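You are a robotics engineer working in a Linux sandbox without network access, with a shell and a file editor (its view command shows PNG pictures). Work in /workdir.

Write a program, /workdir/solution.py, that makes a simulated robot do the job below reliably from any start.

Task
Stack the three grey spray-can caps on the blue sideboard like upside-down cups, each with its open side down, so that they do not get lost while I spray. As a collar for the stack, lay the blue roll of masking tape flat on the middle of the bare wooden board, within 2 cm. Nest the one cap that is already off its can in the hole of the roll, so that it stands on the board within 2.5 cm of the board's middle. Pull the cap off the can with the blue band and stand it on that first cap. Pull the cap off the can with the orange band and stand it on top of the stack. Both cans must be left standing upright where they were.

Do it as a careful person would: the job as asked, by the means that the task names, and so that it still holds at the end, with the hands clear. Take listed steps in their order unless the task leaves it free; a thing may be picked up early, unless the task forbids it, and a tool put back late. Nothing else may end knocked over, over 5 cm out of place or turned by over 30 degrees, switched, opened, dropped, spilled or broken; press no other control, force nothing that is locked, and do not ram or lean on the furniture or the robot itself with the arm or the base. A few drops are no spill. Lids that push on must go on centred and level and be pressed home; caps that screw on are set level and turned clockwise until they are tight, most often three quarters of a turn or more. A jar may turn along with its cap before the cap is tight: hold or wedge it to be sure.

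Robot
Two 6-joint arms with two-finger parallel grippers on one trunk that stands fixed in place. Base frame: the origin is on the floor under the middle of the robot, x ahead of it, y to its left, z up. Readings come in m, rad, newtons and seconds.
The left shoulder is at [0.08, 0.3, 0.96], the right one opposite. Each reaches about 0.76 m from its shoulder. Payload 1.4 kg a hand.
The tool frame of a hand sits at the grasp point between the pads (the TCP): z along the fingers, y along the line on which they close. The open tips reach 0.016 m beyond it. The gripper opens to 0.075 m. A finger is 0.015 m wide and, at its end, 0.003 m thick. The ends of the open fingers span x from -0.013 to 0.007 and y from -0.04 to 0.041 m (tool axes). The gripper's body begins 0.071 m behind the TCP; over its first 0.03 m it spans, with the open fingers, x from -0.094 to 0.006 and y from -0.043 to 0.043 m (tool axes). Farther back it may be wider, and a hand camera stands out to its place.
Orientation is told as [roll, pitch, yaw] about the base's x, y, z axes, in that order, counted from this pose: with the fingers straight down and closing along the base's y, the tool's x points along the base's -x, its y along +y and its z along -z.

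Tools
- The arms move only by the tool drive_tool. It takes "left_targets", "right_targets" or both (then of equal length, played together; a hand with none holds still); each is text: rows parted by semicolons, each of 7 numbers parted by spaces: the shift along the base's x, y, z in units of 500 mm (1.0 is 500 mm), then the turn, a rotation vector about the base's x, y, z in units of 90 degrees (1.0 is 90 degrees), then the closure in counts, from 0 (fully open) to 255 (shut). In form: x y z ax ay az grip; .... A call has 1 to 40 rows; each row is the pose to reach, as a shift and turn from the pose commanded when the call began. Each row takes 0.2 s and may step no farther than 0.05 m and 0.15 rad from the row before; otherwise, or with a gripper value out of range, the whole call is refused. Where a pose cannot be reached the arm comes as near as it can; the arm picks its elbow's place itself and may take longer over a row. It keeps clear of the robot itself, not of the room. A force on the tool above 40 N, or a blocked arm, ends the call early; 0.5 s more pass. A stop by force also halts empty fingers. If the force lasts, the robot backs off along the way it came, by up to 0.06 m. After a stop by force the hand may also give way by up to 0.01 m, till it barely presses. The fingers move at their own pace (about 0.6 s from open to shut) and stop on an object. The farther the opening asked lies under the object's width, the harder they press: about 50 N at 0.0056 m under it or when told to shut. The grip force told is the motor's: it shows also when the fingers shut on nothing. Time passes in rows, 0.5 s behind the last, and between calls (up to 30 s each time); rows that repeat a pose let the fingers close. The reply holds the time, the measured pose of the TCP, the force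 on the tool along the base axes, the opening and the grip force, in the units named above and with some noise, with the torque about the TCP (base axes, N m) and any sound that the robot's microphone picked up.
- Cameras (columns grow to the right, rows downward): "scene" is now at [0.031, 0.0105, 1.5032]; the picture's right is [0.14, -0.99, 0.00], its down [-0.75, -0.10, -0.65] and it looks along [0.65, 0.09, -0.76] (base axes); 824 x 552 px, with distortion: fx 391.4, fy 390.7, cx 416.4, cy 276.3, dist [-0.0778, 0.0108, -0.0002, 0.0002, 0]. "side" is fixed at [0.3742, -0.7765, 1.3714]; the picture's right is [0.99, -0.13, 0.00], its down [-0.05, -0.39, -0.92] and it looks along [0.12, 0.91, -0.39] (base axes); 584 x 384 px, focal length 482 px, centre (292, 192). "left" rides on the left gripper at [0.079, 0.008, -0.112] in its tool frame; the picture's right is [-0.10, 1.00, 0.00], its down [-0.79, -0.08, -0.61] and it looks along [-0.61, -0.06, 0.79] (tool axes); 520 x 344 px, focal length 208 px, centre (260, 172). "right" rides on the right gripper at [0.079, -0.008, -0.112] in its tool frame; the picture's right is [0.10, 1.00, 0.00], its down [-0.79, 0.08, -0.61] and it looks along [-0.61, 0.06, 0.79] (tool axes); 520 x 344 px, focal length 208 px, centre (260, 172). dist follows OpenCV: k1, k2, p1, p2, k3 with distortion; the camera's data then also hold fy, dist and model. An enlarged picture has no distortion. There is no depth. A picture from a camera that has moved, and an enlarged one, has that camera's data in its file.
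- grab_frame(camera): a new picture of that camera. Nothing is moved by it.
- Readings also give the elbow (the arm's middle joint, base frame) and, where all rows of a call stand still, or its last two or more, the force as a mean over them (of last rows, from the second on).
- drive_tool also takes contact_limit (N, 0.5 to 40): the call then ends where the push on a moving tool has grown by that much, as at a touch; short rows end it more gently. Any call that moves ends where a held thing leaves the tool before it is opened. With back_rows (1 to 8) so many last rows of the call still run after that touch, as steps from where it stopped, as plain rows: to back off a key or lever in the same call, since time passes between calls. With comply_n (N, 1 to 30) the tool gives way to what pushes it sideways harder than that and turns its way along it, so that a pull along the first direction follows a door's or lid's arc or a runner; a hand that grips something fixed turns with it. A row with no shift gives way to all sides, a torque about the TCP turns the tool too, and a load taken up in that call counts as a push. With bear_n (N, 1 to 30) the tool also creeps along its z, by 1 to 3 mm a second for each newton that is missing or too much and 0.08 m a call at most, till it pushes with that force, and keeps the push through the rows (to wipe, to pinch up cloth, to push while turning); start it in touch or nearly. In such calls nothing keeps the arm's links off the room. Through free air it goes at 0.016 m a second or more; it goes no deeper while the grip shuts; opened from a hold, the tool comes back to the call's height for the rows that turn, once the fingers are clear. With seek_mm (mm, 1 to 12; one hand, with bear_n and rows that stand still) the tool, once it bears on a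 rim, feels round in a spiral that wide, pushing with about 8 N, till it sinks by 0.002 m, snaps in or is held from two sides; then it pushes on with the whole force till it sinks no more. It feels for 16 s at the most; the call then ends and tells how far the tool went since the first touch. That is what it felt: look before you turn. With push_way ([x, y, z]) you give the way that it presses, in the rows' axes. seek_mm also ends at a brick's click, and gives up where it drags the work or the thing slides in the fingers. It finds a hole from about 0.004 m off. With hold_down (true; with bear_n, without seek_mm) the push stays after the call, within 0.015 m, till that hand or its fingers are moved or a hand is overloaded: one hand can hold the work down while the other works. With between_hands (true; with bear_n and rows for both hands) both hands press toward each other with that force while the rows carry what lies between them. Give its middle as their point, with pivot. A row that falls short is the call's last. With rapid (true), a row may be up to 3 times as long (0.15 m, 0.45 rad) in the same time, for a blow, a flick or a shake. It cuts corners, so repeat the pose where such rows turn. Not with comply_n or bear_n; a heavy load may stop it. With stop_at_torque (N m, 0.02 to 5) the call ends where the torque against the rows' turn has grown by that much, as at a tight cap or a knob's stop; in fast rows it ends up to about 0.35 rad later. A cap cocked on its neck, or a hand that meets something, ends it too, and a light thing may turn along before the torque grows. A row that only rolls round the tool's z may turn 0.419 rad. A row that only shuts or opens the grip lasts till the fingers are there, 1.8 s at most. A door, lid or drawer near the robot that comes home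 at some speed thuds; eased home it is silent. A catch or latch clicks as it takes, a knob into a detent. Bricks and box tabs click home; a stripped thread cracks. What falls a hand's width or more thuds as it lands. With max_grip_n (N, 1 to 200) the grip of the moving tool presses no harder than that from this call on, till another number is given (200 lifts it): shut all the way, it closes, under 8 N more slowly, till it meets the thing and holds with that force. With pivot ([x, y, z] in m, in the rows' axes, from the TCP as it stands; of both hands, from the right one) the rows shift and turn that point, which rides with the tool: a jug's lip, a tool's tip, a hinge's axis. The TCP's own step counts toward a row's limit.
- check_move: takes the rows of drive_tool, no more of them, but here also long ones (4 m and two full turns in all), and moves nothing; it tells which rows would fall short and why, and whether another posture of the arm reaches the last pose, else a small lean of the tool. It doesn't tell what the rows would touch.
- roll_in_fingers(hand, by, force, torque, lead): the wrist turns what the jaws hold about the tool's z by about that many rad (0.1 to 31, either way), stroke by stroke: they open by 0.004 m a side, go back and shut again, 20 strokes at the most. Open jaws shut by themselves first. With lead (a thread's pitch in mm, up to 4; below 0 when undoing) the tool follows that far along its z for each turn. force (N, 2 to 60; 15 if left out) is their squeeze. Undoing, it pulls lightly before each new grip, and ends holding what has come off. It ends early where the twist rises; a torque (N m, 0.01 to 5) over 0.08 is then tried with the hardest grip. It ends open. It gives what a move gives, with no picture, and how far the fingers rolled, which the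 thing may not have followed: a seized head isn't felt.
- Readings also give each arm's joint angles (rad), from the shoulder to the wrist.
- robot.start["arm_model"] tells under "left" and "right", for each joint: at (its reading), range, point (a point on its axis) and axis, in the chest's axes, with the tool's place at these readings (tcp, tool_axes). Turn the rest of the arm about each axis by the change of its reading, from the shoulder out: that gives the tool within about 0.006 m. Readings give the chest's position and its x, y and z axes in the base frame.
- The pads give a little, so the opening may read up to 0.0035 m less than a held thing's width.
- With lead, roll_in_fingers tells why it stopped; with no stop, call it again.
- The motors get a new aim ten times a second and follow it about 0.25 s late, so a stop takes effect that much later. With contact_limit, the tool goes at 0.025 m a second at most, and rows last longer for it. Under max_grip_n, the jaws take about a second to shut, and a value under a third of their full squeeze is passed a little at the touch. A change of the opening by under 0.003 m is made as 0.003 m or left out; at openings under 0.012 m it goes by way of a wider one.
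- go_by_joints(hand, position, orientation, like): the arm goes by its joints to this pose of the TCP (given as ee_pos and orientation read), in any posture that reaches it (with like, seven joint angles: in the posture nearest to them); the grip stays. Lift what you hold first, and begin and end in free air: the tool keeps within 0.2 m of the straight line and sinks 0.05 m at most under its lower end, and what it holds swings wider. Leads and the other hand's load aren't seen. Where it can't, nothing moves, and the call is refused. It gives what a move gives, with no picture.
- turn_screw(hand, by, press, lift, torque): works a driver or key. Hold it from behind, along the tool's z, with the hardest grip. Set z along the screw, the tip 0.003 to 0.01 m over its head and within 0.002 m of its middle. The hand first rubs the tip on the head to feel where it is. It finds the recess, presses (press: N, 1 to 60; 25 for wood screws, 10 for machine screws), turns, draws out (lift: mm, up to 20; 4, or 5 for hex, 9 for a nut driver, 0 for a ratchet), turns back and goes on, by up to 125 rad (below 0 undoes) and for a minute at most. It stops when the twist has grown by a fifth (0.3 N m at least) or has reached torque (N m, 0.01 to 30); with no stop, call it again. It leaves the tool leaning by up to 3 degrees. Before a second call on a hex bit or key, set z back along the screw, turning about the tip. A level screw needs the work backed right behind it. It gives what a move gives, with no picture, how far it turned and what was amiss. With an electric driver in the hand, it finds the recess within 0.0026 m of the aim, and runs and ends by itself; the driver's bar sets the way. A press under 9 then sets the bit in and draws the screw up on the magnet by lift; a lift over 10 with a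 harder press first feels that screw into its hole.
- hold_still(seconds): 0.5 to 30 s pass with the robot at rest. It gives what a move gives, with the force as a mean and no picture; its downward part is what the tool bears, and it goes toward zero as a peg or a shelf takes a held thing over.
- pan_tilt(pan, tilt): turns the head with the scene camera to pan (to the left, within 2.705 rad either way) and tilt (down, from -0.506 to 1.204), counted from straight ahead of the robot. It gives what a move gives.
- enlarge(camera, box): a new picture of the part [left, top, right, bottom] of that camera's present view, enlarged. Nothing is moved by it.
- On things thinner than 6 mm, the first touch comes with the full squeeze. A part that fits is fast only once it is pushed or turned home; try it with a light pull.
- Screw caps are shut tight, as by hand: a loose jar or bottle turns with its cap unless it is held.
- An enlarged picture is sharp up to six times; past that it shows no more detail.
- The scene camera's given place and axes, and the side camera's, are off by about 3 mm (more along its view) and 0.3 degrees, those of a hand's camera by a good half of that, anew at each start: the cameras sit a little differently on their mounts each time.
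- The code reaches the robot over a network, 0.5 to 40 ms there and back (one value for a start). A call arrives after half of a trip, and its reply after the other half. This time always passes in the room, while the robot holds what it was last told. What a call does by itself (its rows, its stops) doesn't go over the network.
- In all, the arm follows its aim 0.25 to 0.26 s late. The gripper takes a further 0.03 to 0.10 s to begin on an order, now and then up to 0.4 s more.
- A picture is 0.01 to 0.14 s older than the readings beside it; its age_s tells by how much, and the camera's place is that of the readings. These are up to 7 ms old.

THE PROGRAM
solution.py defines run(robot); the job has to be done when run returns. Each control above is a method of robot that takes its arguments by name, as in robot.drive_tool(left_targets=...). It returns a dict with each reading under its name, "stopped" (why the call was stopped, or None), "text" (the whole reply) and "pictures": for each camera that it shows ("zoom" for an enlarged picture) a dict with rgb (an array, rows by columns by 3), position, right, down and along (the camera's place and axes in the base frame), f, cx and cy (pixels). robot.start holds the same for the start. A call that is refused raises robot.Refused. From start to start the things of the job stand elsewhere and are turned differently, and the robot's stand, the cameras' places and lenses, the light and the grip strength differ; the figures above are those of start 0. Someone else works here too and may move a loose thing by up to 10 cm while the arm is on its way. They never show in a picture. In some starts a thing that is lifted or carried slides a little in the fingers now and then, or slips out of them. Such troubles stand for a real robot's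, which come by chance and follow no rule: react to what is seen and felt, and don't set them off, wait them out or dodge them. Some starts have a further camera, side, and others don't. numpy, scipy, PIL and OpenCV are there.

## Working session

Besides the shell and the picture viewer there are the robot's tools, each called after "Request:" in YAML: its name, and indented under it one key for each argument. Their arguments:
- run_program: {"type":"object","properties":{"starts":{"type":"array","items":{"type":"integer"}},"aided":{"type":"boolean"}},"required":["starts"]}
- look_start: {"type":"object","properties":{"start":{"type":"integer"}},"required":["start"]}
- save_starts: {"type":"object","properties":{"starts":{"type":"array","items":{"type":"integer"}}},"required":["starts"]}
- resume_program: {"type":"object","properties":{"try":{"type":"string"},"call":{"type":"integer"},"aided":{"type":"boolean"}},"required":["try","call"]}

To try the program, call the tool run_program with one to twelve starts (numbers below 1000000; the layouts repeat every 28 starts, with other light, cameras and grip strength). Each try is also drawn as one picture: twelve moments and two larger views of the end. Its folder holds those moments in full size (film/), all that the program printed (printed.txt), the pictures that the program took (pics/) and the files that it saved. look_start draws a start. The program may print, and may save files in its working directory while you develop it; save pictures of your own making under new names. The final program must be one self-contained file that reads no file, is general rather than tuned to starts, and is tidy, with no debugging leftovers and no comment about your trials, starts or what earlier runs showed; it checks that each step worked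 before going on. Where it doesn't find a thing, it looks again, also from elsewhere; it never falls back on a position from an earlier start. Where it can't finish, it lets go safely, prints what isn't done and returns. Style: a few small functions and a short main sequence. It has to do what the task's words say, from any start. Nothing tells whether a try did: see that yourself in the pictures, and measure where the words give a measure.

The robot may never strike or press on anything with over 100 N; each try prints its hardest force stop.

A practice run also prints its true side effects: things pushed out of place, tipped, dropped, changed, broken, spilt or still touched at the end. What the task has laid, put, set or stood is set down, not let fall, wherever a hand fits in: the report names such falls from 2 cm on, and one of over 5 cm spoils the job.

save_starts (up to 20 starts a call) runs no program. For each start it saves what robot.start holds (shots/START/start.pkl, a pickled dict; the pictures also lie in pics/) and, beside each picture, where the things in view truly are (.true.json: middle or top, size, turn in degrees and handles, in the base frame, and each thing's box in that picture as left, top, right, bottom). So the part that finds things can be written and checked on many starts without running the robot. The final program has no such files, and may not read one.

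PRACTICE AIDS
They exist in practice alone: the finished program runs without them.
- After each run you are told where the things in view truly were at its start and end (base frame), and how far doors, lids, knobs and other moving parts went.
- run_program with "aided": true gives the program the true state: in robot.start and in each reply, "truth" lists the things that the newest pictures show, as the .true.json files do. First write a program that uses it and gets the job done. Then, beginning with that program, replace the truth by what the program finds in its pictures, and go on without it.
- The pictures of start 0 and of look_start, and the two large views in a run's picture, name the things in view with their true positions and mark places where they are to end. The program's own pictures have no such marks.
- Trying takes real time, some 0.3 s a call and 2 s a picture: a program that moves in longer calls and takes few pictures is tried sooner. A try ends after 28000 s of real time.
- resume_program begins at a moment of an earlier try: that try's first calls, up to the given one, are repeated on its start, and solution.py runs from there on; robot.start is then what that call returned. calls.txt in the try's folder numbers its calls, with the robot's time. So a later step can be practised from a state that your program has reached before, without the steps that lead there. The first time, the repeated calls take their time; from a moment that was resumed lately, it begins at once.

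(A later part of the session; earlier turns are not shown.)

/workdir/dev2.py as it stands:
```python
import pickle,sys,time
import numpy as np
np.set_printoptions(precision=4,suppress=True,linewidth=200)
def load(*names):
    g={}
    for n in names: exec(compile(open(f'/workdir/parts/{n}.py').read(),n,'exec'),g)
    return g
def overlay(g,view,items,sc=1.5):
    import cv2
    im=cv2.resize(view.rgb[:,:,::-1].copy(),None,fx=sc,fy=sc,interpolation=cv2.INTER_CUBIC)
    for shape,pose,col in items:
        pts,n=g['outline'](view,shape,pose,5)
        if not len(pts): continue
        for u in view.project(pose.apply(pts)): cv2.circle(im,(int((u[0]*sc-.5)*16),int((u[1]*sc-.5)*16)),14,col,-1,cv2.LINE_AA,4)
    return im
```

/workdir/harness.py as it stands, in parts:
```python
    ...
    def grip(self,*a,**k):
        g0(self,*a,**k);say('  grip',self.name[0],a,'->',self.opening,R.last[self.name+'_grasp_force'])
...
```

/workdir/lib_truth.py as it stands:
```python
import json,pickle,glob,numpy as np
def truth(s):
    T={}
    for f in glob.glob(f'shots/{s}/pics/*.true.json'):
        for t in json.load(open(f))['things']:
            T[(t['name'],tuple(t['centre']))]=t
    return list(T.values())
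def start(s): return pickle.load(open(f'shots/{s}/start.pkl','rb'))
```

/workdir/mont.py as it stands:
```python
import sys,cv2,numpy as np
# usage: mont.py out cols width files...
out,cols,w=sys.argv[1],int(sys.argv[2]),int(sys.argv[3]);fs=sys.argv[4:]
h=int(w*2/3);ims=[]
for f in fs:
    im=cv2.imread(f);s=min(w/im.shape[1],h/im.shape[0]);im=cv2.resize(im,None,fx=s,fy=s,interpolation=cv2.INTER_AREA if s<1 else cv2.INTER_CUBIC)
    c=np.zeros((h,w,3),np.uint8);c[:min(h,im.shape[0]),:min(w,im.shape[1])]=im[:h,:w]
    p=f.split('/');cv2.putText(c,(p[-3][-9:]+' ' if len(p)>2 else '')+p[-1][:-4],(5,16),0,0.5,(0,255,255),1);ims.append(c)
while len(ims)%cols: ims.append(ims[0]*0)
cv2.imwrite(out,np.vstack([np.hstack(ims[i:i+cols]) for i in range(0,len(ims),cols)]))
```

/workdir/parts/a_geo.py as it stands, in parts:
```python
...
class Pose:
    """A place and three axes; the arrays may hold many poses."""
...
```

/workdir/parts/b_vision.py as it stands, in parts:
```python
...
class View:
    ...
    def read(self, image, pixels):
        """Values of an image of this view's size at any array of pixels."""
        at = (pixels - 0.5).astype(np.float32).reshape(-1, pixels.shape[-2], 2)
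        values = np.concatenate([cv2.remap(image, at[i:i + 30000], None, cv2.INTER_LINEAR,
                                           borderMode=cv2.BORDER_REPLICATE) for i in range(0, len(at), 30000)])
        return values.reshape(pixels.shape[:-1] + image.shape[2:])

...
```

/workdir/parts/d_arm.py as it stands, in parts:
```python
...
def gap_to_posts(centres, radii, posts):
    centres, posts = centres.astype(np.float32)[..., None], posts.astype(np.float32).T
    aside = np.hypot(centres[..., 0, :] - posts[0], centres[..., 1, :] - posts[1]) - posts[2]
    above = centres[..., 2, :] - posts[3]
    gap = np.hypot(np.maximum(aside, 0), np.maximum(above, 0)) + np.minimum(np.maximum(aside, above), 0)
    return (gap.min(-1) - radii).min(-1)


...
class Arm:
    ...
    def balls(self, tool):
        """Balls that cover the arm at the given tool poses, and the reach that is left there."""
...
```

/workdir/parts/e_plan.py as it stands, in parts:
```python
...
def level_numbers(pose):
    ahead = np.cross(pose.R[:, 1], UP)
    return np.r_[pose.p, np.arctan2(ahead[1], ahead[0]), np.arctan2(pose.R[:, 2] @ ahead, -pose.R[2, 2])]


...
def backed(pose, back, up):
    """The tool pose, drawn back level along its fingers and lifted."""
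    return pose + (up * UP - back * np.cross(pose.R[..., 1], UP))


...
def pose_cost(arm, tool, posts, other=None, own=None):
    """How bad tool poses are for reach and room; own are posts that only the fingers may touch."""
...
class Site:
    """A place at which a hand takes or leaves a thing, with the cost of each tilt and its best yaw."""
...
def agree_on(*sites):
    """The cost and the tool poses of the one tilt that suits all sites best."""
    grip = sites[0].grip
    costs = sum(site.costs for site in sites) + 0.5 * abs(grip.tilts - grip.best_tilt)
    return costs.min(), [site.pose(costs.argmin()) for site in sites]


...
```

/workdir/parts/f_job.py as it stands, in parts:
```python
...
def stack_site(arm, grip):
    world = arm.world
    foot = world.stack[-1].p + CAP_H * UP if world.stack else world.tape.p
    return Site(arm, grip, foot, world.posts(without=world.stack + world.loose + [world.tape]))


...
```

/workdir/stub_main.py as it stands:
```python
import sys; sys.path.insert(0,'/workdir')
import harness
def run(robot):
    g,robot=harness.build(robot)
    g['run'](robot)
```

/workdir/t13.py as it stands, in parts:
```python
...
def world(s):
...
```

```bash
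cd /workdir && python3 mont.py /tmp/m.png 2 700 runs/025_start15/fits/154_078.jpg runs/025_start10/fits/079_040.jpg runs/025_start10/fits/277_100.jpg $(ls runs/025_start16/fits/298* | sed -n 2p) runs/025_start14/fits/254* runs/025_start16/fits/436*; grep -n "BOARD scene" runs/025_start10/log.txt | cut -c1-120 | awk 'NR<4 || /q 0.[3-9]/'; grep -B3 "T ('lid" runs/025_start14/log.txt | head -0; for r in 024_start0 024_start3 024_start4 024_start6 024_start7 025_start8 025_start10 025_start11 025_start12 025_start13 025_start16 025_start17; do echo -n "$r: "; python3 - $r <<'EOF'
import sys,re
L=open('/workdir/runs/'+sys.argv[1]+'/log.txt').read().split('\n')
out=[]
for i,l in enumerate(L):
    if '> pull_apart' in l:
        d=[]
        for m in L[i+1:]:
            if '    d ' in m: d.append(m)
            elif ' T ' not in m and 'SOUND' not in m: break
        out.append((len(d)//2, re.search(r'lead (\[.*?\]).*F (\[.*?\])',d[-6]).groups(), re.search(r'lead (\[.*?\]).*F (\[.*?\])',d[-5]).groups()))
print(out)
EOF
done
```

```text
8:#6 6s   fit BOARD scene [ 0.7074 -0.0384  0.7997] d [ 7.4  1.6 -0.3] tilt 0.0 q 0.96
52:#32 88s   fit BOARD scene [ 0.7079 -0.0383  0.7993] d [ 7.9  1.7 -0.7] tilt 0.0 q 0.97
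106:#79 148s   fit BOARD scene [ 0.7078 -0.0395  0.8007] d [7.8 0.5 0.7] tilt 0.0 q 0.32
109:#82 148s   fit BOARD scene [0.7244 0.0166 0.8002] d [14.4 16.6  0.2] tilt 0.0 q 0.42
113:#85 152s   fit BOARD scene [ 0.707  -0.0379  0.8005] d [7.  2.1 0.5] tilt 0.0 q 0.96
193:#153 220s   fit BOARD scene [ 0.7045 -0.0387  0.7999] d [ 4.5  1.3 -0.1] tilt 0.0 q 0.39
194:#154 220s   fit BOARD scene [ 0.745  -0.0183  0.8001] d [5.  1.7 0.1] tilt 0.0 q 0.52
196:#156 220s   fit BOARD scene [ 0.6832 -0.0303  0.8003] d [23.2 -0.3  0.3] tilt 0.0 q 0.35
350:#272 377s   fit BOARD scene [ 0.744  -0.0196  0.7997] d [ 4.   0.4 -0.3] tilt 0.0 q 0.53
351:#273 377s   fit BOARD scene [ 0.6838 -0.033   0.8015] d [23.8 -3.   1.5] tilt 0.0 q 0.37
356:#277 381s   fit BOARD scene [ 0.7034 -0.0369  0.8002] d [3.4 3.1 0.2] tilt 0.0 q 0.33
357:#278 381s   fit BOARD scene [ 0.7447 -0.019   0.8002] d [4.7 1.  0.2] tilt 0.0 q 0.53
359:#280 381s   fit BOARD scene [ 0.6852 -0.0307  0.7979] d [25.2 -0.7 -2.1] tilt 0.0 q 0.32
363:#283 385s   fit BOARD scene [ 0.7047 -0.0387  0.7996] d [ 4.7  1.3 -0.4] tilt 0.0 q 0.40
370:#289 390s   fit BOARD scene [ 0.7022 -0.0381  0.7999] d [ 2.2  1.9 -0.1] tilt 0.0 q 0.37
371:#290 390s   fit BOARD scene [ 0.6838 -0.0329  0.8015] d [23.8 -2.9  1.5] tilt 0.0 q 0.37
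377:#295 394s   fit BOARD scene [ 0.7059 -0.0388  0.8012] d [5.9 1.2 1.2] tilt 0.0 q 0.92
449:#363 461s   fit BOARD scene [ 0.7086 -0.0383  0.7985] d [ 8.6  1.7 -1.5] tilt 0.0 q 0.95
024_start0: [(11, ('[ -6.   7. -29.]', '[1.9, 0.1, 9.5]'), ('[-6. 14. 48.]', '[4.4, 2.3, -6.4]')), (12, ('[ -1. -11. -30.]', '[-0.1, 2.3, 13.2]'), ('[-4. -7. 51.]', '[-4.3, 1.6, -13.5]'))]
024_start3: [(17, ('[-14.  -0. -63.]', '[-8.7, 7.9, 27.0]'), ('[-22.   5.  65.]', '[-1.2, 1.0, -14.9]')), (26, ('[  2. -17. -69.]', '[-4.1, -0.7, 23.8]'), ('[  6. -29. 113.]', '[-10.5, 9.6, -19.4]'))]
024_start4: [(16, ('[ -8.   6. -43.]', '[-2.3, 0.2, 11.8]'), ('[-8. 11. 63.]', '[0.9, -0.6, -12.8]')), (20, ('[  1. -11. -53.]', '[2.2, 0.0, 18.7]'), ('[ -4. -17.  78.]', '[-6.9, 4.9, -14.4]'))]
024_start6: [(9, ('[  3.   2. -22.]', '[-3.5, 2.4, 7.8]'), ('[-17.  18.  43.]', '[-2.3, -3.5, -4.6]')), (18, ('[  5. -12. -46.]', '[-1.0, 0.2, 16.6]'), ('[-10. -17.  84.]', '[-2.0, 1.9, -12.5]'))]
024_start7: [(16, ('[ -7.   8. -40.]', '[0.0, -0.6, 13.8]'), ('[-15.  10.  64.]', '[0.6, 1.7, -13.0]')), (14, ('[ -2.  -7. -35.]', '[3.0, 1.0, 11.0]'), ('[ -5. -10.  62.]', '[-1.5, 1.0, -9.7]'))]
025_start8: [(18, ('[ -1.   9. -47.]', '[-0.8, 2.5, 18.6]'), ('[-17.  13.  74.]', '[-11.7, -7.5, -20.4]')), (12, ('[  0.  -6. -30.]', '[0.7, 0.2, 10.6]'), ('[-9. -8. 52.]', '[-2.9, 1.2, -11.6]'))]
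025_start10: [(15, ('[ -6.   9. -40.]', '[2.5, -1.1, 14.1]'), ('[-12.   9.  58.]', '[-3.9, -1.9, -14.3]')), (14, ('[ -5.  -5. -37.]', '[-0.4, 1.0, 13.1]'), ('[-8. -9. 61.]', '[-6.4, 3.3, -14.4]'))]
025_start11: [(18, ('[ -1.  10. -47.]', '[-0.3, 1.2, 20.0]'), ('[-3. 15. 85.]', '[-4.7, -2.7, -13.1]')), (17, ('[-13.  -7. -46.]', '[-0.3, 0.6, 12.0]'), ('[-16. -12.  67.]', '[5.1, -0.5, -13.4]'))]
025_start12: [(10, ('[  1.   3. -24.]', '[-3.4, 1.1, 6.7]'), ('[-2. 12. 40.]', '[-7.6, -0.7, -12.1]')), (12, ('[  3.  -5. -33.]', '[1.4, 0.5, 8.1]'), ('[-1. -9. 44.]', '[-7.9, 0.5, -14.5]'))]
025_start13: [(20, ('[ -7.  13. -53.]', '[-0.3, -0.9, 16.9]'), ('[-5. 20. 92.]', '[-4.6, -2.8, -16.1]')), (16, ('[ -0.  -7. -42.]', '[-2.0, 0.3, 10.0]'), ('[ -1. -16.  63.]', '[-0.8, 0.4, -13.5]'))]
025_start16: [(21, ('[-13.  14. -56.]', '[-2.7, 1.1, 14.0]'), ('[-15.  20.  80.]', '[-8.3, -7.9, -16.5]')), (16, ('[-10.  -6. -43.]', '[-1.3, -0.7, 14.6]'), ('[-13. -10.  64.]', '[0.6, 0.1, -12.8]'))]
025_start17: [(16, ('[-10.   8. -41.]', '[0.5, -2.5, 10.8]'), ('[-11.   8.  62.]', '[-3.4, -1.1, -13.6]')), (19, ('[  1. -10. -49.]', '[-0.5, 1.8, 14.6]'), ('[ -8. -12.  75.]', '[-14.9, 9.2, -19.1]'))]
```

View /tmp/m.png

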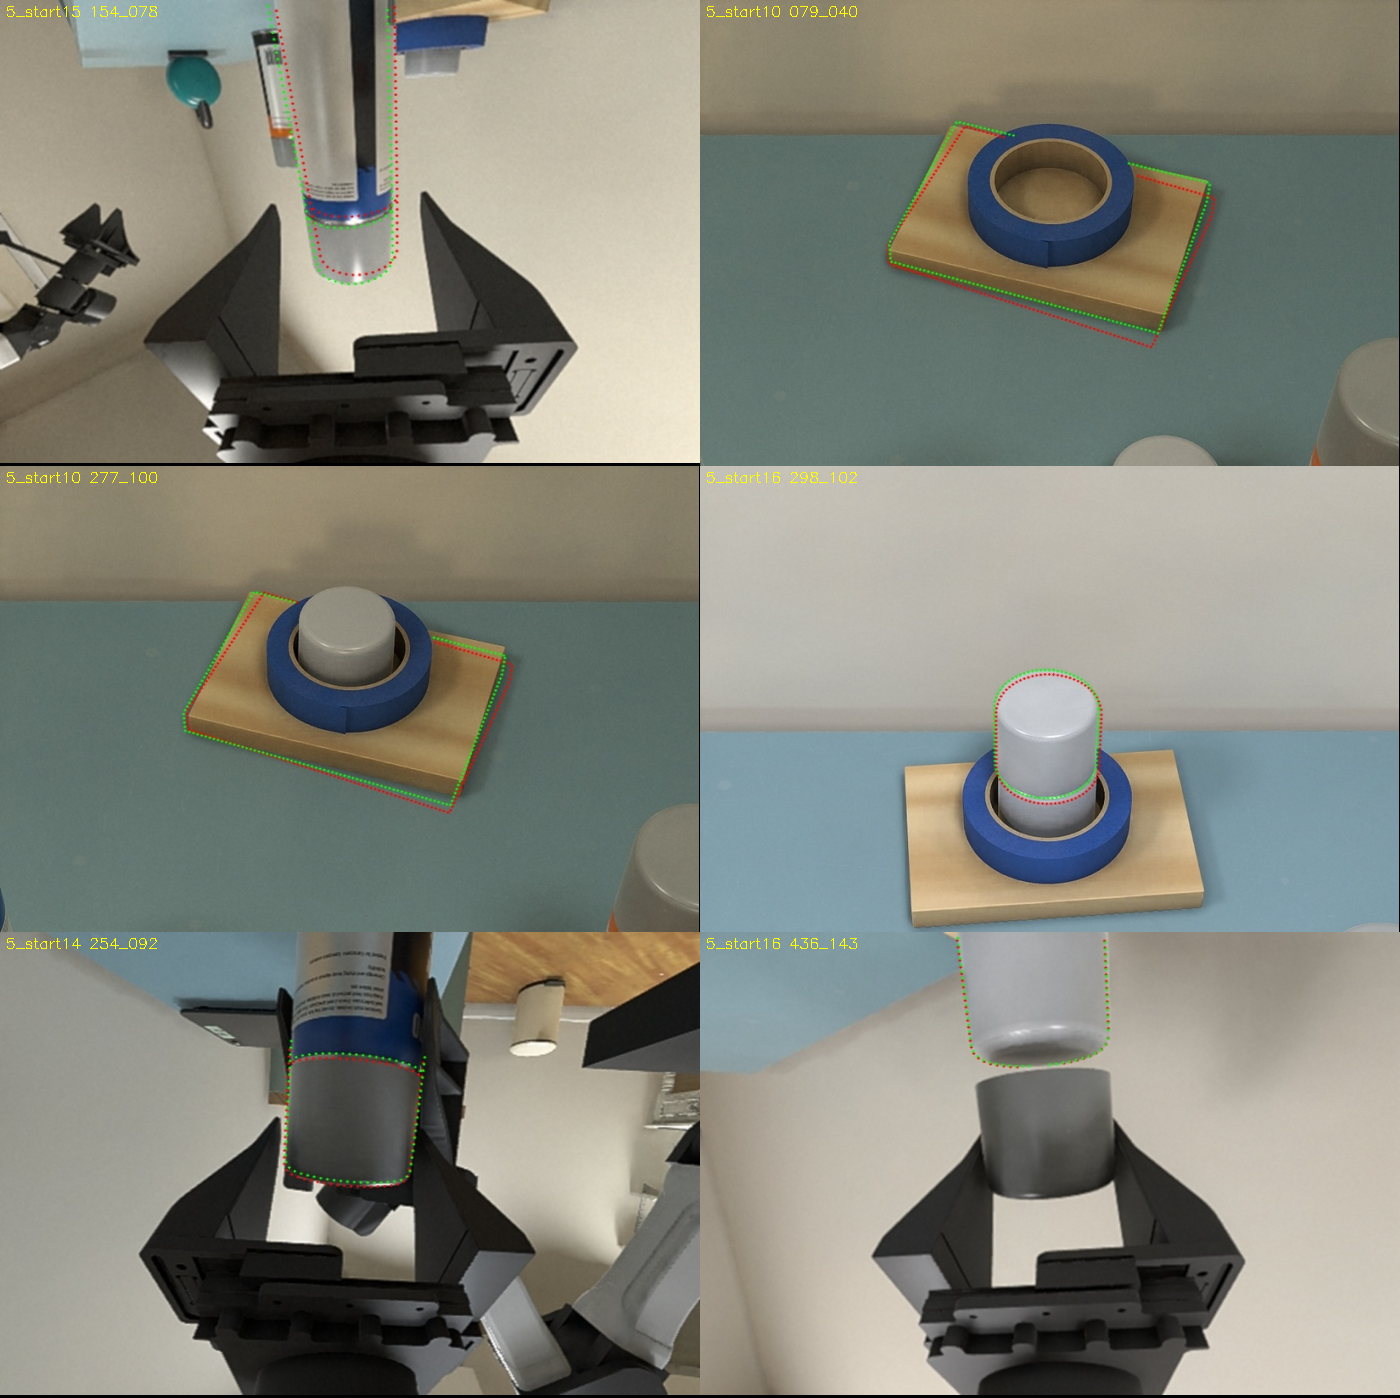

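```bash
cd /workdir && sed -n '254,257p;279,281p' runs/025_start14/calls.txt | cut -c1-300; cat > solution.py <<'EOF'
import numpy as np
def show(r):
    print([r[k] for k in('left_ee_pos','left_orientation','left_ft_force','right_ee_pos','right_orientation','right_ft_force')],r['stopped'],[l for l in r['text'].split('\n') if 'sound' in l or 'crept' in l or 'bear' in l or 'push' in l])
def run(robot):
    show(robot.start)
    still='0 0 0 0 0 0 255'
    r=robot.drive_tool(left_targets='; '.join([still]*15),bear_n=28,push_way=[0,0,-1],hold_down=True);show(r)
    for n in(15,22,30,30):
        r=robot.drive_tool(right_targets='; '.join([still]*12),bear_n=n,push_way=[0,0,1]);show(r)
        if r['stopped'] or r['right_ee_pos'][2]>1.03:break
    print(r['text'])
EOF
```

```text
254 286.8 s grab_frame
255 288.6 s drive_tool
256 289.3 s drive_tool
257 290.1 s drive_tool
279 306.4 s drive_tool
280 307.6 s drive_tool
281 308.5 s drive_tool
```

Request:
resume_program:
  try: "025_start14"
  call: 255

```text
start 14: the program ran to its end; ended at 298 s after 3 calls; force stops 0; side effects: spray paint was pushed out of place; spray paint is still touched; spray paint/cap is still touched; picture: runs/026_start14/film.png
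truly, at the start (base frame, m): masking tape middle [0.45, 0.189, 0.812], turned -93.0 degrees; bare sample board middle [0.646, 0.048, 0.809], turned -88.0 degrees; lid middle [0.46, 0.046, 0.826], turned 90.0 degrees; spray can middle [0.511, 0.325, 0.889], turned -45.0 degrees; lid middle [0.511, 0.325, 0.973], turned -45.0 degrees; spray can middle [0.498, -0.071, 0.889], turned 170.0 degrees; lid middle [0.498, -0.071, 0.973], turned 170.0 degrees; hand vacuum power button middle [0.556, -0.392, 0.952], slid to -0.0 (shut 0.0, open 0.002); hand vacuum middle [0.57, -0.471, 0.876], turned 100.0 degrees; dial middle [0.47, 0.526, 0.848], turned to 0.0 degrees (shut 0.0, open 355.0); kitchen timer middle [0.47, 0.526, 0.817], turned 90.0 degrees; top sideboard drawer middle [0.524, -0.1, 0.63], slid to 0.0 (shut 0.0, open 0.308); kitchen scale middle [0.66, 0.476, 0.809], turned 90.0 degrees
truly, at the end (base frame, m): masking tape middle [0.648, 0.045, 0.83], turned -122.0 degrees; bare sample board middle [0.646, 0.048, 0.809], turned -88.0 degrees; lid middle [0.65, 0.044, 0.844], turned 99.0 degrees; spray can middle [0.452, 0.121, 0.891], turned -105.0 degrees; lid middle [0.451, 0.132, 1.09], turned -100.0 degrees; spray can middle [0.498, -0.071, 0.889], turned 170.0 degrees; lid middle [0.498, -0.071, 0.973], turned 170.0 degrees; top sideboard drawer middle [0.524, -0.1, 0.63], slid to 0.0 (shut 0.0, open 0.308); dial middle [0.47, 0.526, 0.848], turned to 0.0 degrees (shut 0.0, open 355.0); kitchen timer middle [0.47, 0.526, 0.817], turned 90.0 degrees; kitchen scale middle [0.66, 0.476, 0.809], turned 90.0 degrees
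truly, parts that move: hand vacuum power button slides from 0 (shut) to 2 (open) mm: -0 at the start, -0 to -0 on the way, -0 at the end; dial turns from 0 (shut) to 355 (open) degrees: 0 at the start, 0 to 0 on the way, 0 at the end; top sideboard drawer slides from 0 (shut) to 308 (open) mm: 0 at the start, 0 to 0 on the way, 0 at the end; kitchen scale tare button slides from 0 (shut) to 2 (open) mm: -0 at the start, -0 to -0 on the way, -0 at the end; left sideboard door turns from 0 (shut) to 108 (open) degrees: 0 at the start, 0 to 0 on the way, 0 at the end
[[0.4509, 0.1223, 0.9242], [0.319, -1.429, -1.731], [-0.9, 0.2, -0.1], [0.4457, 0.1236, 1.0014], [0.028, -1.105, 1.4], [-3.0, -2.2, 1.2]] None []
[[0.4515, 0.1188, 0.9195], [0.885, -1.485, -2.377], [-2.7, 1.7, 23.3], [0.4468, 0.1227, 1.0011], [0.033, -1.101, 1.386], [-1.4, -2.0, 0.7]] None []
[[0.4499, 0.1162, 0.9195], [1.117, -1.478, -2.639], [-2.4, 3.5, 26.0], [0.4479, 0.1184, 1.0041], [0.019, -0.996, 1.4], [-6.2, -4.3, -12.7]] None []
[[0.4474, 0.1147, 0.9201], [1.297, -1.457, -2.845], [-3.8, 1.9, 23.7], [0.4458, 0.1247, 1.1178], [0.002, -1.105, 1.421], [-10.5, -7.0, -8.5]] None []
time: 298.3
left_ee_pos: [0.4474, 0.1147, 0.9201]
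left_orientation: [1.297, -1.457, -2.845]
left_ft_force: [-3.8, 1.9, 23.7]
left_mean force: [-1.98, 1.01, 23.96]
left_still pressing with: 28
left_wrist_torque: [0.2, 1.37, 0.1]
left_opening: 0.0649
left_grasp_force: 58.4
left_joint angles: [0.054, 0.513, 0.0, 2.18, -0.754, 0.086, -0.475]
left_elbow: [0.209, 0.2919, 1.1899]
right_ee_pos: [0.4458, 0.1247, 1.1178]
right_orientation: [0.002, -1.105, 1.421]
right_ft_force: [-10.5, -7.0, -8.5]
right_mean force: [-10.21, -5.7, -12.38]
right_wrist_torque: [0.02, -0.19, 0.02]
right_opening: 0.0649
right_grasp_force: 58.2
right_joint angles: [0.681, 0.656, 0.0, 0.728, 0.784, 0.923, -0.389]
right_elbow: [0.2009, -0.1859, 1.1691]
right joints allow a turn about the tool's z of: [2.443, -1.571]
chest position: [-0.0003, -0.0, 0.9601]
chest axes: [[1.0, 0.0, 0.0004], [0.0, 1.0, 0.0], [-0.0004, 0.0, 1.0]]
head pan, tilt: [0.002, 0.901]
heard: pop
```

```bash
cd /workdir && cat > solution.py <<'EOF'
import numpy as np
def show(r):
    print([r[k] for k in('right_ee_pos','right_orientation','right_ft_force')],r['stopped'],[l for l in r['text'].split('\n') if 'sound' in l or 'crept' in l or 'bear' in l or 'push' in l])
def run(robot):
    still='0 0 0 0 0 0 255'
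    for n in(30,30,30,30):
        r=robot.drive_tool(right_targets='; '.join([still]*15),bear_n=n,push_way=[0,0,-1]);show(r)
        if r['stopped']:break
    r=robot.drive_tool(right_targets='0 0 -0.004 0 0 0 255');show(r)
    for i in range(8):
        r=robot.drive_tool(right_targets='0 0 0.04 0 0 0 255');show(r)
        if r['stopped']:break
EOF
```

```text
(no output)
```

Request:
resume_program:
  try: "025_start14"
  call: 255

```text
start 14: the program ran to its end; ended at 305 s after 12 calls; force stops 0; side effects: spray paint was pushed out of place; spray paint is still touched; spray paint/cap is still touched; picture: runs/027_start14/film.png
truly, at the start (base frame, m): masking tape middle [0.45, 0.189, 0.812], turned -93.0 degrees; bare sample board middle [0.646, 0.048, 0.809], turned -88.0 degrees; lid middle [0.46, 0.046, 0.826], turned 90.0 degrees; spray can middle [0.511, 0.325, 0.889], turned -45.0 degrees; lid middle [0.511, 0.325, 0.973], turned -45.0 degrees; spray can middle [0.498, -0.071, 0.889], turned 170.0 degrees; lid middle [0.498, -0.071, 0.973], turned 170.0 degrees; hand vacuum power button middle [0.556, -0.392, 0.952], slid to -0.0 (shut 0.0, open 0.002); hand vacuum middle [0.57, -0.471, 0.876], turned 100.0 degrees; dial middle [0.47, 0.526, 0.848], turned to 0.0 degrees (shut 0.0, open 355.0); kitchen timer middle [0.47, 0.526, 0.817], turned 90.0 degrees; top sideboard drawer middle [0.524, -0.1, 0.63], slid to 0.0 (shut 0.0, open 0.308); kitchen scale middle [0.66, 0.476, 0.809], turned 90.0 degrees
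truly, at the end (base frame, m): masking tape middle [0.648, 0.045, 0.83], turned -122.0 degrees; bare sample board middle [0.646, 0.048, 0.809], turned -88.0 degrees; lid middle [0.65, 0.044, 0.844], turned 99.0 degrees; spray can middle [0.451, 0.139, 0.915], turned -96.0 degrees; lid middle [0.456, 0.151, 0.998], turned -96.0 degrees; spray can middle [0.498, -0.071, 0.889], turned 170.0 degrees; lid middle [0.498, -0.071, 0.973], turned 170.0 degrees; dial middle [0.47, 0.526, 0.848], turned to 0.0 degrees (shut 0.0, open 355.0); top sideboard drawer middle [0.524, -0.1, 0.63], slid to 0.0 (shut 0.0, open 0.308); kitchen timer middle [0.47, 0.526, 0.817], turned 90.0 degrees; kitchen scale middle [0.66, 0.476, 0.809], turned 90.0 degrees
truly, parts that move: hand vacuum power button slides from 0 (shut) to 2 (open) mm: -0 at the start, -0 to -0 on the way, -0 at the end; dial turns from 0 (shut) to 355 (open) degrees: 0 at the start, 0 to 0 on the way, 0 at the end; top sideboard drawer slides from 0 (shut) to 308 (open) mm: 0 at the start, 0 to 0 on the way, 0 at the end
[[0.4478, 0.1359, 0.9969], [-0.035, -1.257, 1.501], [-2.0, -6.5, 14.0]] None []
[[0.4507, 0.155, 0.9927], [-0.419, -1.394, 1.937], [-7.2, -11.6, 22.7]] None []
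[[0.451, 0.1568, 1.0004], [-0.646, -1.447, 2.187], [-4.5, -3.3, 3.4]] stopped in row 12 (right hand): the arm was blocked (hand on the other arm); the commanded pose is now the measured one []
[[0.4513, 0.1569, 1.0003], [-0.656, -1.445, 2.196], [-5.4, -5.4, 2.2]] None []
[[0.4519, 0.157, 1.0021], [-0.534, -1.433, 2.075], [-2.9, -2.9, -2.7]] None []
[[0.4525, 0.1569, 1.0033], [-0.37, -1.412, 1.909], [-0.7, -1.1, -5.3]] None []
[[0.4523, 0.1556, 1.0049], [-0.164, -1.386, 1.7], [3.4, 2.3, -6.8]] None []
[[0.4525, 0.1541, 1.0062], [-0.007, -1.35, 1.534], [2.3, 3.1, -9.7]] None []
[[0.452, 0.1524, 1.0084], [0.099, -1.304, 1.417], [-6.4, -4.4, -12.0]] None []
[[0.4519, 0.1516, 1.0177], [0.138, -1.271, 1.374], [-7.9, -6.2, -14.3]] None []
[[0.452, 0.1505, 1.0237], [0.178, -1.236, 1.332], [-14.2, -10.6, -16.8]] None []
[[0.4527, 0.1494, 1.0309], [0.21, -1.203, 1.304], [-10.9, -7.3, -19.5]] None []
```

```bash
cd /workdir && cp stub_main.py solution.py; cat t13.py; cat > t18.py <<'EOF'
from t13 import *
def d(arm,tool,posts,grip):
    n=level_numbers(tool);c,r,sl=arm.balls(tool)
    cost=max(pose_cost(arm,backed(tool,*st),posts) for st in [(0,0)]+grip.stages)
    return '%s y%4d t%2d s%3d g%3d c%4.1f'%(arm.name[0],np.degrees(n[3]),np.degrees(n[4]).round(),sl*1e3,gap_to_posts(c,r,posts)*1e3,cost)
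for s in map(int,sys.argv[1:]) if sys.argv[1:] else range(28):
    w,arms=world(s);goal=w.board.p+BOARD_H*UP;tape=w.tape;posts=w.posts(without=[tape]);hi=posts[posts[:,3]>goal[2]]
    plans=[(*agree_on(Site(arm,grip,tape.p,posts),Site(arm,grip,goal,hi)),arm,grip) for arm in arms for grip in TAPE_GRIPS]
    c,(pick,put),arm,grip=min(plans,key=lambda p:p[0]);out='%2d T %4.1f '%(s,c)+d(arm,put,hi,grip)
    w.tape=Pose(goal);cap=w.loose[0]
    for k in range(3):
        posts=w.posts(without=[cap])
        plans=[(*agree_on(Site(arm,LOOSE_GRIP,cap.p,posts),stack_site(arm,LOOSE_GRIP)),arm) for arm in arms]
        c,(pick,put),arm=min(plans,key=lambda p:p[0]);out+=' | %4.1f '%c+d(arm,put,w.posts(without=w.stack+w.loose+[w.tape]),LOOSE_GRIP)
        w.stack.append(Pose(goal+k*CAP_H*UP));w.capped[['blue','orange','orange'][k]]=False;cap=Pose([.43,0,.8]);w.loose=[cap]
    print(out)
EOF
python3 t18.py
```

```text
from dev2 import *
globals().update(load('a_geo','b_vision','c_survey','d_arm','e_plan','f_job'))
from t6 import lay
import lib_truth
class Rb: start=lib_truth.start(0)
def world(s):
    b,o,lid,tape,bd,cl,edge=lay(s);w=World(None);T=lib_truth.truth(s)
    yaw=np.radians([t['yaw'] for t in T if t['name']=='bare sample board'][0])
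    w.board=Pose([*bd,.8],turn(yaw*UP));w.tape=Pose([*tape,.8]);w.loose=[Pose([*lid,.8])]
    w.cans={'blue':Pose([*b,.8]),'orange':Pose([*o,.8])};w.capped={'blue':True,'orange':True};w.clutter=[tuple(c) for c in cl]
    w.front=min(b[0],o[0],lid[0],tape[0])
    arms=Arm(Rb,w,'left'),Arm(Rb,w,'right');arms[0].other,arms[1].other=arms[::-1]
    for a in arms:a.reading=a.command=park_pose(a)
    return w,arms
def desc(arm,cost,tool,posts):
    c,r,sl=arm.balls(tool);n=level_numbers(tool)
    return '%s c%4.1f y%3d t%2d s%3d g%3d f%3d'%(arm.name[0],min(cost,99),np.degrees(n[3]-heading(arm,tool.p)),np.degrees(n[4]).round(),sl*1e3,gap_to_posts(c,r,posts)*1e3,((c[:-16,2]-r[:-16]).min()-.8)*1e3)
if __name__=='__main__':
  a=world(0)[1][0];print(a.balls(level_pose(np.array([.65,-.071,.904,np.radians(-32),np.radians(59)])))[2])
  for s in range(28):
    w,arms=world(s);goal=w.board.p+BOARD_H*UP;posts=w.posts(without=[w.tape]);hi=posts[posts[:,3]>goal[2]];out='%2d'%s
    c,(pick,put),arm=min([(*agree_on(Site(a,g,w.tape.p,posts),Site(a,g,goal,hi)),a) for a in arms for g in TAPE_GRIPS],key=lambda p:p[0])
    out+=' '+desc(arm,c,put,hi);w.tape=Pose(goal);w.loose=[]
    for lv in range(3):
        c,(put,),arm=min([(*agree_on(stack_site(a,LOOSE_GRIP)),a) for a in arms],key=lambda p:p[0])
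        out+=' | '+desc(arm,c,put,w.posts(without=w.stack+[w.tape]));w.stack.append(Pose(goal+lv*CAP_H*UP))
        if lv<2:w.capped[['blue','orange'][lv]]=False
    print(out)
 0 T  0.1 r y  21 t50 s 50 g 30 c 0.0 |  0.0 r y  16 t56 s 72 g 33 c 0.0 |  0.0 r y  16 t56 s 60 g 64 c 0.0 |  0.0 r y  21 t56 s 44 g 52 c 0.0
 1 T  0.2 r y  47 t44 s 55 g 38 c 0.0 |  0.9 r y   2 t58 s 92 g 33 c 0.0 |  0.1 r y   7 t56 s 77 g 65 c 0.0 |  0.1 r y  12 t54 s 53 g 57 c 0.0
 2 T  0.1 r y  25 t46 s 42 g 27 c 0.1 |  0.0 l y -30 t56 s 54 g 33 c 0.0 |  0.0 l y -30 t56 s 43 g 84 c 0.0 |  0.1 r y  20 t56 s 50 g 72 c 0.0
 3 T  0.5 l y -24 t46 s 26 g 20 c 0.5 |  0.3 l y  -4 t52 s 40 g 25 c 0.1 |  0.1 r y  29 t58 s 31 g 84 c 0.1 |  0.4 l y -44 t58 s 33 g 46 c 0.1
 4 T  0.2 l y -28 t50 s 39 g 28 c 0.1 |  0.1 l y  -3 t56 s 47 g 29 c 0.0 |  0.1 l y  -8 t56 s 41 g 45 c 0.0 |  0.2 l y  -8 t58 s 32 g 45 c 0.1
 5 T 11.1 r y  13 t62 s 10 g  0 c 5.6 |  5.0 r y -11 t68 s  9 g 11 c 2.4 |  2.0 r y   3 t64 s 10 g 29 c 1.4 |  3.7 r y   3 t68 s 11 g 42 c 1.3
 6 T  2.2 l y -23 t56 s 19 g  9 c 1.6 |  0.8 l y -23 t56 s 21 g 12 c 0.8 |  0.4 l y -23 t60 s 25 g 66 c 0.2 |  0.7 l y -23 t64 s 25 g 82 c 0.2
 7 T  0.0 l y -21 t44 s 60 g 66 c 0.0 |  0.0 l y -21 t56 s106 g 33 c 0.0 |  0.0 l y -21 t56 s 94 g 84 c 0.0 |  0.0 l y -21 t56 s 76 g124 c 0.0
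 8 T  0.3 l y -27 t50 s 39 g 24 c 0.2 |  0.1 l y -17 t54 s 47 g 28 c 0.0 |  0.0 l y -17 t56 s 43 g 83 c 0.0 |  0.1 l y -17 t58 s 34 g 89 c 0.1
 9 T  0.2 r y  53 t44 s 53 g 37 c 0.0 |  0.0 l y -32 t58 s 43 g 33 c 0.0 |  0.0 r y  23 t56 s 77 g 63 c 0.0 |  0.0 r y  23 t56 s 60 g 63 c 0.0
10 T  2.7 r y  27 t56 s 18 g  7 c 2.1 |  2.1 r y  17 t62 s 34 g 12 c 0.6 |  0.5 r y  22 t60 s 20 g 45 c 0.3 |  0.8 r y  22 t64 s 20 g 91 c 0.3
11 T  0.2 l y -16 t50 s 36 g 50 c 0.1 |  0.0 l y -26 t56 s 51 g 33 c 0.0 |  0.0 l y -26 t56 s 40 g 84 c 0.0 |  0.1 l y -26 t58 s 32 g131 c 0.1
12 T  0.0 r y  14 t48 s 48 g 37 c 0.0 |  0.0 r y  14 t54 s 71 g 32 c 0.0 |  0.0 r y  14 t56 s 67 g 73 c 0.0 |  0.0 r y  14 t56 s 50 g 74 c 0.0
13 T  0.9 r y  31 t56 s 25 g 27 c 0.3 |  0.3 r y  11 t58 s 23 g 30 c 0.2 |  0.5 r y  16 t60 s 23 g 52 c 0.3 |  0.8 r y  16 t64 s 23 g 53 c 0.3
14 T  0.2 l y -38 t48 s 48 g 30 c 0.0 |  0.0 l y -23 t56 s 69 g 33 c 0.0 |  0.0 l y -23 t56 s 58 g 76 c 0.0 |  0.0 l y -23 t56 s 41 g 79 c 0.0
15 T  0.8 l y -17 t50 s 26 g 15 c 0.6 |  0.5 l y  12 t56 s 26 g 27 c 0.3 |  0.2 l y   2 t58 s 35 g 50 c 0.1 |  0.4 l y  -2 t58 s 24 g 39 c 0.2
16 T  0.1 r y  25 t50 s 42 g 33 c 0.0 |  0.0 l y -29 t56 s 44 g 33 c 0.0 |  0.0 l y -29 t58 s 41 g 84 c 0.0 |  0.1 r y  25 t58 s 45 g 92 c 0.0
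17 T  0.3 l y -36 t50 s 30 g 32 c 0.2 |  0.0 r y  27 t56 s 39 g 33 c 0.0 |  0.1 l y -21 t58 s 41 g 74 c 0.0 |  0.2 l y -26 t58 s 27 g 68 c 0.2
18 T  0.1 l y -21 t50 s 45 g 34 c 0.0 |  0.1 l y  -6 t52 s 48 g 32 c 0.0 |  0.1 l y  -6 t56 s 51 g 49 c 0.0 |  0.1 l y  -6 t58 s 42 g 50 c 0.0
19 T  0.4 l y -32 t50 s 26 g 81 c 0.3 |  0.0 l y -17 t56 s 41 g 33 c 0.0 |  0.1 l y -17 t58 s 37 g 43 c 0.0 |  0.3 l y -22 t58 s 23 g 46 c 0.3
20 T  0.1 r y  31 t50 s 45 g 54 c 0.0 |  0.0 l y -28 t56 s 55 g 33 c 0.0 |  0.0 l y -28 t56 s 44 g 84 c 0.0 |  0.0 r y  26 t58 s 43 g 72 c 0.0
21 T  0.1 l y -21 t48 s 42 g 64 c 0.0 |  0.0 l y -21 t56 s 73 g 33 c 0.0 |  0.2 l y -21 t56 s 61 g 73 c 0.0 |  0.2 l y -21 t56 s 45 g 73 c 0.0
22 T  0.1 r y  19 t44 s 60 g 29 c 0.0 |  0.7 r y   9 t56 s103 g 33 c 0.0 |  0.2 r y   9 t56 s 91 g 66 c 0.0 |  0.2 r y  14 t56 s 75 g 57 c 0.0
23 T  0.4 l y -14 t50 s 30 g 31 c 0.2 |  0.0 l y -24 t56 s 45 g 33 c 0.0 |  0.0 l y -24 t58 s 42 g 65 c 0.0 |  0.2 l y -24 t58 s 26 g 65 c 0.2
24 T  1.3 r y  21 t56 s 21 g 13 c 0.8 |  1.1 r y  16 t58 s 29 g 12 c 0.7 |  0.4 r y  16 t58 s 19 g 49 c 0.3 |  0.7 r y  16 t62 s 19 g 73 c 0.3
25 T  0.6 r y  45 t52 s 30 g 31 c 0.2 |  0.0 r y  25 t58 s 42 g 33 c 0.0 |  0.1 r y  25 t58 s 32 g 74 c 0.1 |  0.4 r y  25 t60 s 24 g 75 c 0.2
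26 T  0.2 r y   0 t50 s 48 g 33 c 0.0 |  0.0 r y  14 t56 s 91 g 33 c 0.0 |  0.0 r y  14 t56 s 79 g 84 c 0.0 |  0.0 r y  14 t56 s 62 g 90 c 0.0
27 T  0.2 l y  -8 t44 s 58 g 55 c 0.0 |  0.1 l y   1 t52 s 87 g 31 c 0.0 |  0.1 l y   1 t56 s 89 g 40 c 0.0 |  0.1 l y   1 t56 s 71 g 40 c 0.0
```

```bash
cd /workdir && grep -h "fit BARE_CAN hand" runs/025_start8/log.txt | head -3; f=$(grep -h "fit BARE_CAN hand" runs/025_start8/log.txt | head -1 | cut -d' ' -f1 | tr -d '#'); python3 mont.py /tmp/m.png 3 520 runs/025_start9/fits/208* runs/025_start9/fits/213* runs/025_start8/fits/${f}_* runs/024_start5/fits/153* runs/024_start5/fits/155* runs/024_start5/fits/342*; grep -h "down [lr]" runs/02[45]*/log.txt | wc -l; grep -h -A1 "> pull_apart" runs/02[45]*/log.txt | grep " d " | awk '{print $7}' | tr -d ']' | sort -n | tr '\n' ' '
```

```text
#229 292s   fit BARE_CAN hand [0.4142 0.0807 0.8443] d [-1.7  5.  19.9] tilt 1.9 q 0.89
#232 304s   fit BARE_CAN hand [0.4093 0.2293 0.8493] d [ 2.5 -1.8 15.4] tilt 0.3 q 0.86
#409 515s   fit BARE_CAN hand [ 0.4172 -0.0751  0.8222] d [-0.3 -1.1 -0.5] tilt 0.3 q 0.94
221
-0.1189 -0.1186 -0.1184 -0.117 -0.0825 -0.0797 -0.0756 0.908 0.9081 0.9088 0.9095 0.9105 0.9122 0.9133 0.9136 0.9151 0.9169 0.9173 0.9195 0.923 
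```

View /tmp/m.png

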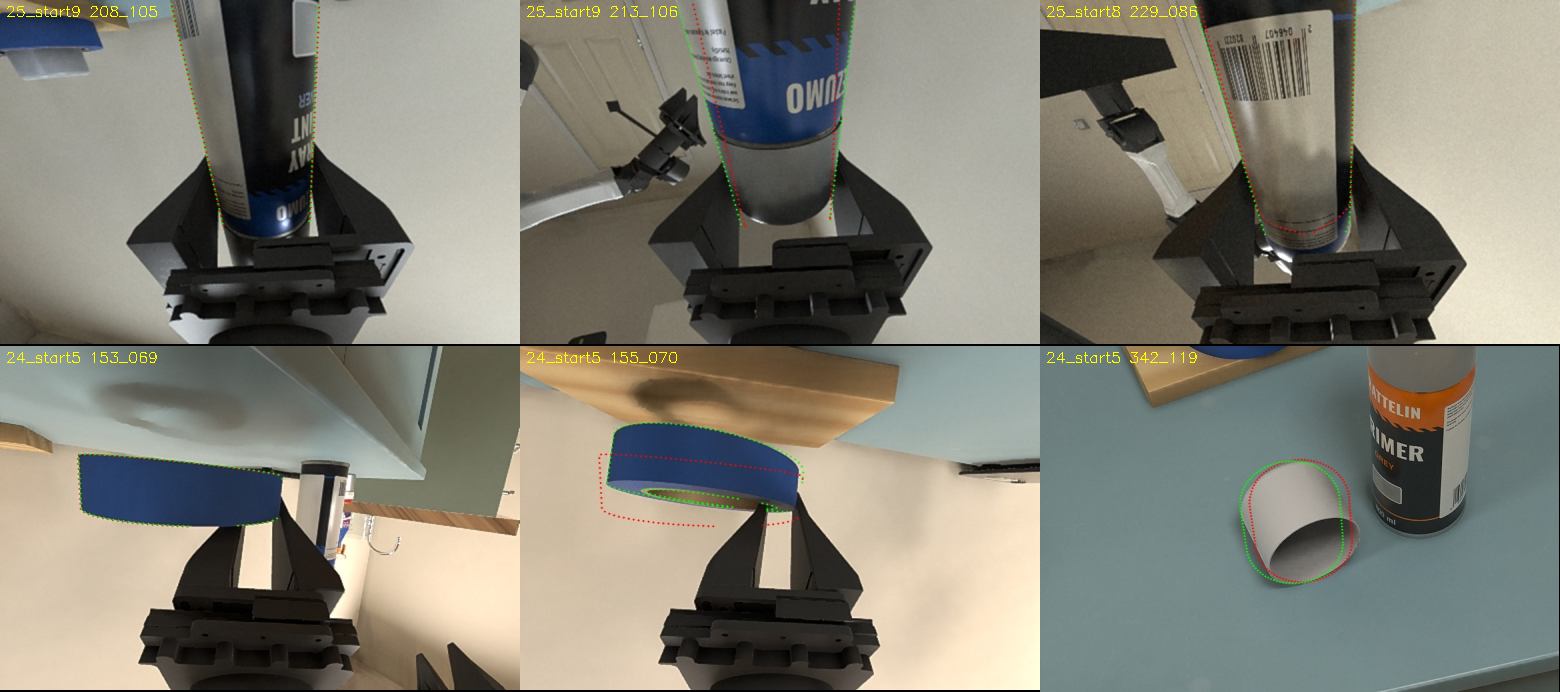

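```bash
cd /workdir && cat > t19.py <<'EOF'
import re,glob,ast,collections
rows=collections.defaultdict(list)
for f in sorted(glob.glob('runs/02[45]_*/log.txt')):
    L=open(f).read().split('\n');lv=0
    for i,l in enumerate(L):
        if '> let_go' in l and any('> stack_cap' in m for m in L[max(0,i-150):i][::-1][:next((k for k,m in enumerate(L[max(0,i-150):i][::-1]) if '> let_go' in m or 'TROUBLE' in m or 'put_aside' in m),150)]): lv+=1
        if 'fit TAPE scene' in l and float(l.split()[-1])>.55:
            n=L[i+1].split()[0];q=[(round(float(re.search(r'\[ ?(\S+) +(\S+) +([\d.]+) *\]',m).group(3)),2),float(m.split()[-1])) for m in L[i+1:i+4] if m.split()[0]==n and 'CAP scene' in m]
            rows[lv].append((f.split('/')[1][4:].replace('start',''),[x[1] for x in q]))
for lv in rows: print(lv,' '.join('%s:%s'%(a,'/'.join('%d'%(100*x) for x in q)) for a,q in rows[lv]))
EOF
python3 t19.py; ls runs/025_start16/pics | sed -n '20,30p'; cat runs/025_start16/pics/$(ls runs/025_start16/pics | grep zoom | grep json | head -1); du -sh runs; df -h . | tail -1
```

```text
0 0:14/28/49 0:15/28/47 0:8/22/56 3:13/31/50 3:12/33/53 3:8/22/53 4:13/28/48 4:13/31/49 4:7/23/52 5:9/31/54 5:8/30/53 5:8/33/52 5:9/33/51 5:8/31/56 5:12/22/52 5:12/17/51 5:9/18/49 5:12/25/55 5:12/16/56 5:12/19/54 6:14/32/51 6:15/31/53 6:8/15/54 7:15/36/54 7:15/36/56 7:9/27/60 10:14/28/54 10:15/31/50 10:8/18/56 11:9/34/56 11:11/33/59 11:10/28/54 12:15/35/53 12:15/34/56 12:15/25/53 13:17/31/52 13:14/31/46 13:14/17/54 14:9/30/48 14:7/28/50 14:7/22/52 15:15/33/51 15:13/34/49 15:9/19/56 16:7/32/54 16:8/33/54 16:9/21/54 17:13/31/55 17:14/34/52 17:10/21/56 8:13/32/51 8:12/32/51 8:13/25/52 9:10/30/52 9:10/30/51 9:7/32/50 9:8/26/48 9:8/21/53
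1 0:7/30/97 3:5/34/97 4:7/43/97 6:9/34/97 6:9/36/97 7:9/45/97 10:8/33/96 10:6/30/97 11:10/33/96 12:16/40/95 13:14/32/97 14:6/34/97 14:7/36/97 14:5/30/97 14:6/33/97 14:7/35/97 14:6/37/97 14:7/34/97 14:8/34/99 14:7/34/97 15:10/35/97 15:11/38/99 15:10/31/97 15:12/28/97 15:11/35/97 15:10/35/97 15:11/31/97 15:10/32/99 15:10/34/97 16:9/39/95 17:10/33/95 8:14/34/97 8:14/33/99 9:7/36/96
2 0:24/80 0:26/79 3:26/85 4:28/85 6:28/80 6:27/78 7:28/87 10:25/84 11:27/81 12:28/73 12:26/70 13:27/84 13:28/88 16:25/64/33 16:25/81 17:27/75 8:30/88
3 0:93 3:94 4:99 6:86 7:98 11:88 12:67/56/31 12:71 13:94 16:26/85 16:24/82 16:26/75 16:27/90 16:23/76 16:26/77 17:93 8:90
009_zoom.png
010_zoom.json
010_zoom.png
011_zoom.json
011_zoom.png
012_zoom.json
012_zoom.png
015_left.json
015_left.png
017_left.json
017_left.png
{"position": [0.0297, 0.0001, 1.4998], "right": [0.0003, -1.0, 0.0], "down": [-0.7836, -0.0003, -0.6213], "along": [0.6213, 0.0002, -0.7836], "f": 1625.7, "cx": 370.0, "cy": 345.6, "age_s": 0.042}2.5G	runs
/dev/vda        252G  4.1G   78G   5% /
```

```bash
cd /workdir && cat > t20.py <<'EOF'
import re,glob,collections,sys,numpy as np
rows=collections.defaultdict(list)
for f in sorted(sum([glob.glob('runs/%s_*/log.txt'%r) for r in sys.argv[1:]],[])):
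    kind=None;pile=False
    for l in open(f):
        for k in('lay_tape','stack_cap','put_aside','carry_can'):
            if '> '+k in l: kind=k;pile=False
        if 'fit pile' in l: pile=True
        if '  down ' in l:
            rows[kind+('+' if pile else '')].append([int(re.search(r'calls (\d+)',l).group(1))]+[float(x) for x in re.search(r'miss \[(.*?)\]',l).group(1).split()])
for k,v in rows.items():
    v=np.array(v);print(k,len(v),'calls %.1f'%v[:,0].mean(),'mean',v[:,1:].mean(0).round(1),'sd',v[:,1:].std(0).round(1),'z',np.sort(v[:,3]).round(1).tolist() if len(v)<40 else np.percentile(v[:,3],[0,5,50,95,100]))
EOF
python3 t20.py 024 025
```

```text
lay_tape 16 calls 8.4 mean [1.8 0.2 0.9] sd [1.8 1.2 0.6] z [-0.2, 0.0, 0.2, 0.6, 0.6, 0.7, 0.8, 0.9, 1.2, 1.2, 1.3, 1.3, 1.4, 1.6, 1.6, 1.9]
stack_cap 15 calls 16.9 mean [ 1.8 -0.3 -0.1] sd [0.6 0.8 1.2] z [-1.7, -1.2, -1.1, -0.9, -0.8, -0.6, -0.3, -0.3, -0.3, 0.0, 0.1, 0.5, 0.5, 1.2, 3.3]
carry_can 65 calls 12.9 mean [ 1.3 -0.1  1.2] sd [0.5 0.7 3.4] z [-3.6  -1.24  0.5   8.78 15.4 ]
stack_cap+ 23 calls 9.0 mean [1.3 0.2 0.6] sd [1.1 0.9 2.1] z [-1.4, -1.3, -0.9, -0.5, -0.4, -0.4, -0.4, -0.2, 0.0, 0.2, 0.3, 0.4, 0.4, 0.6, 0.7, 0.8, 0.9, 1.0, 1.0, 1.1, 1.4, 1.7, 9.6]
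put_aside 10 calls 7.0 mean [ 2.3 -0.3  1.5] sd [0.3 2.3 1.4] z [-0.1, 0.5, 0.5, 0.5, 1.1, 1.1, 1.3, 1.8, 3.5, 4.6]
```

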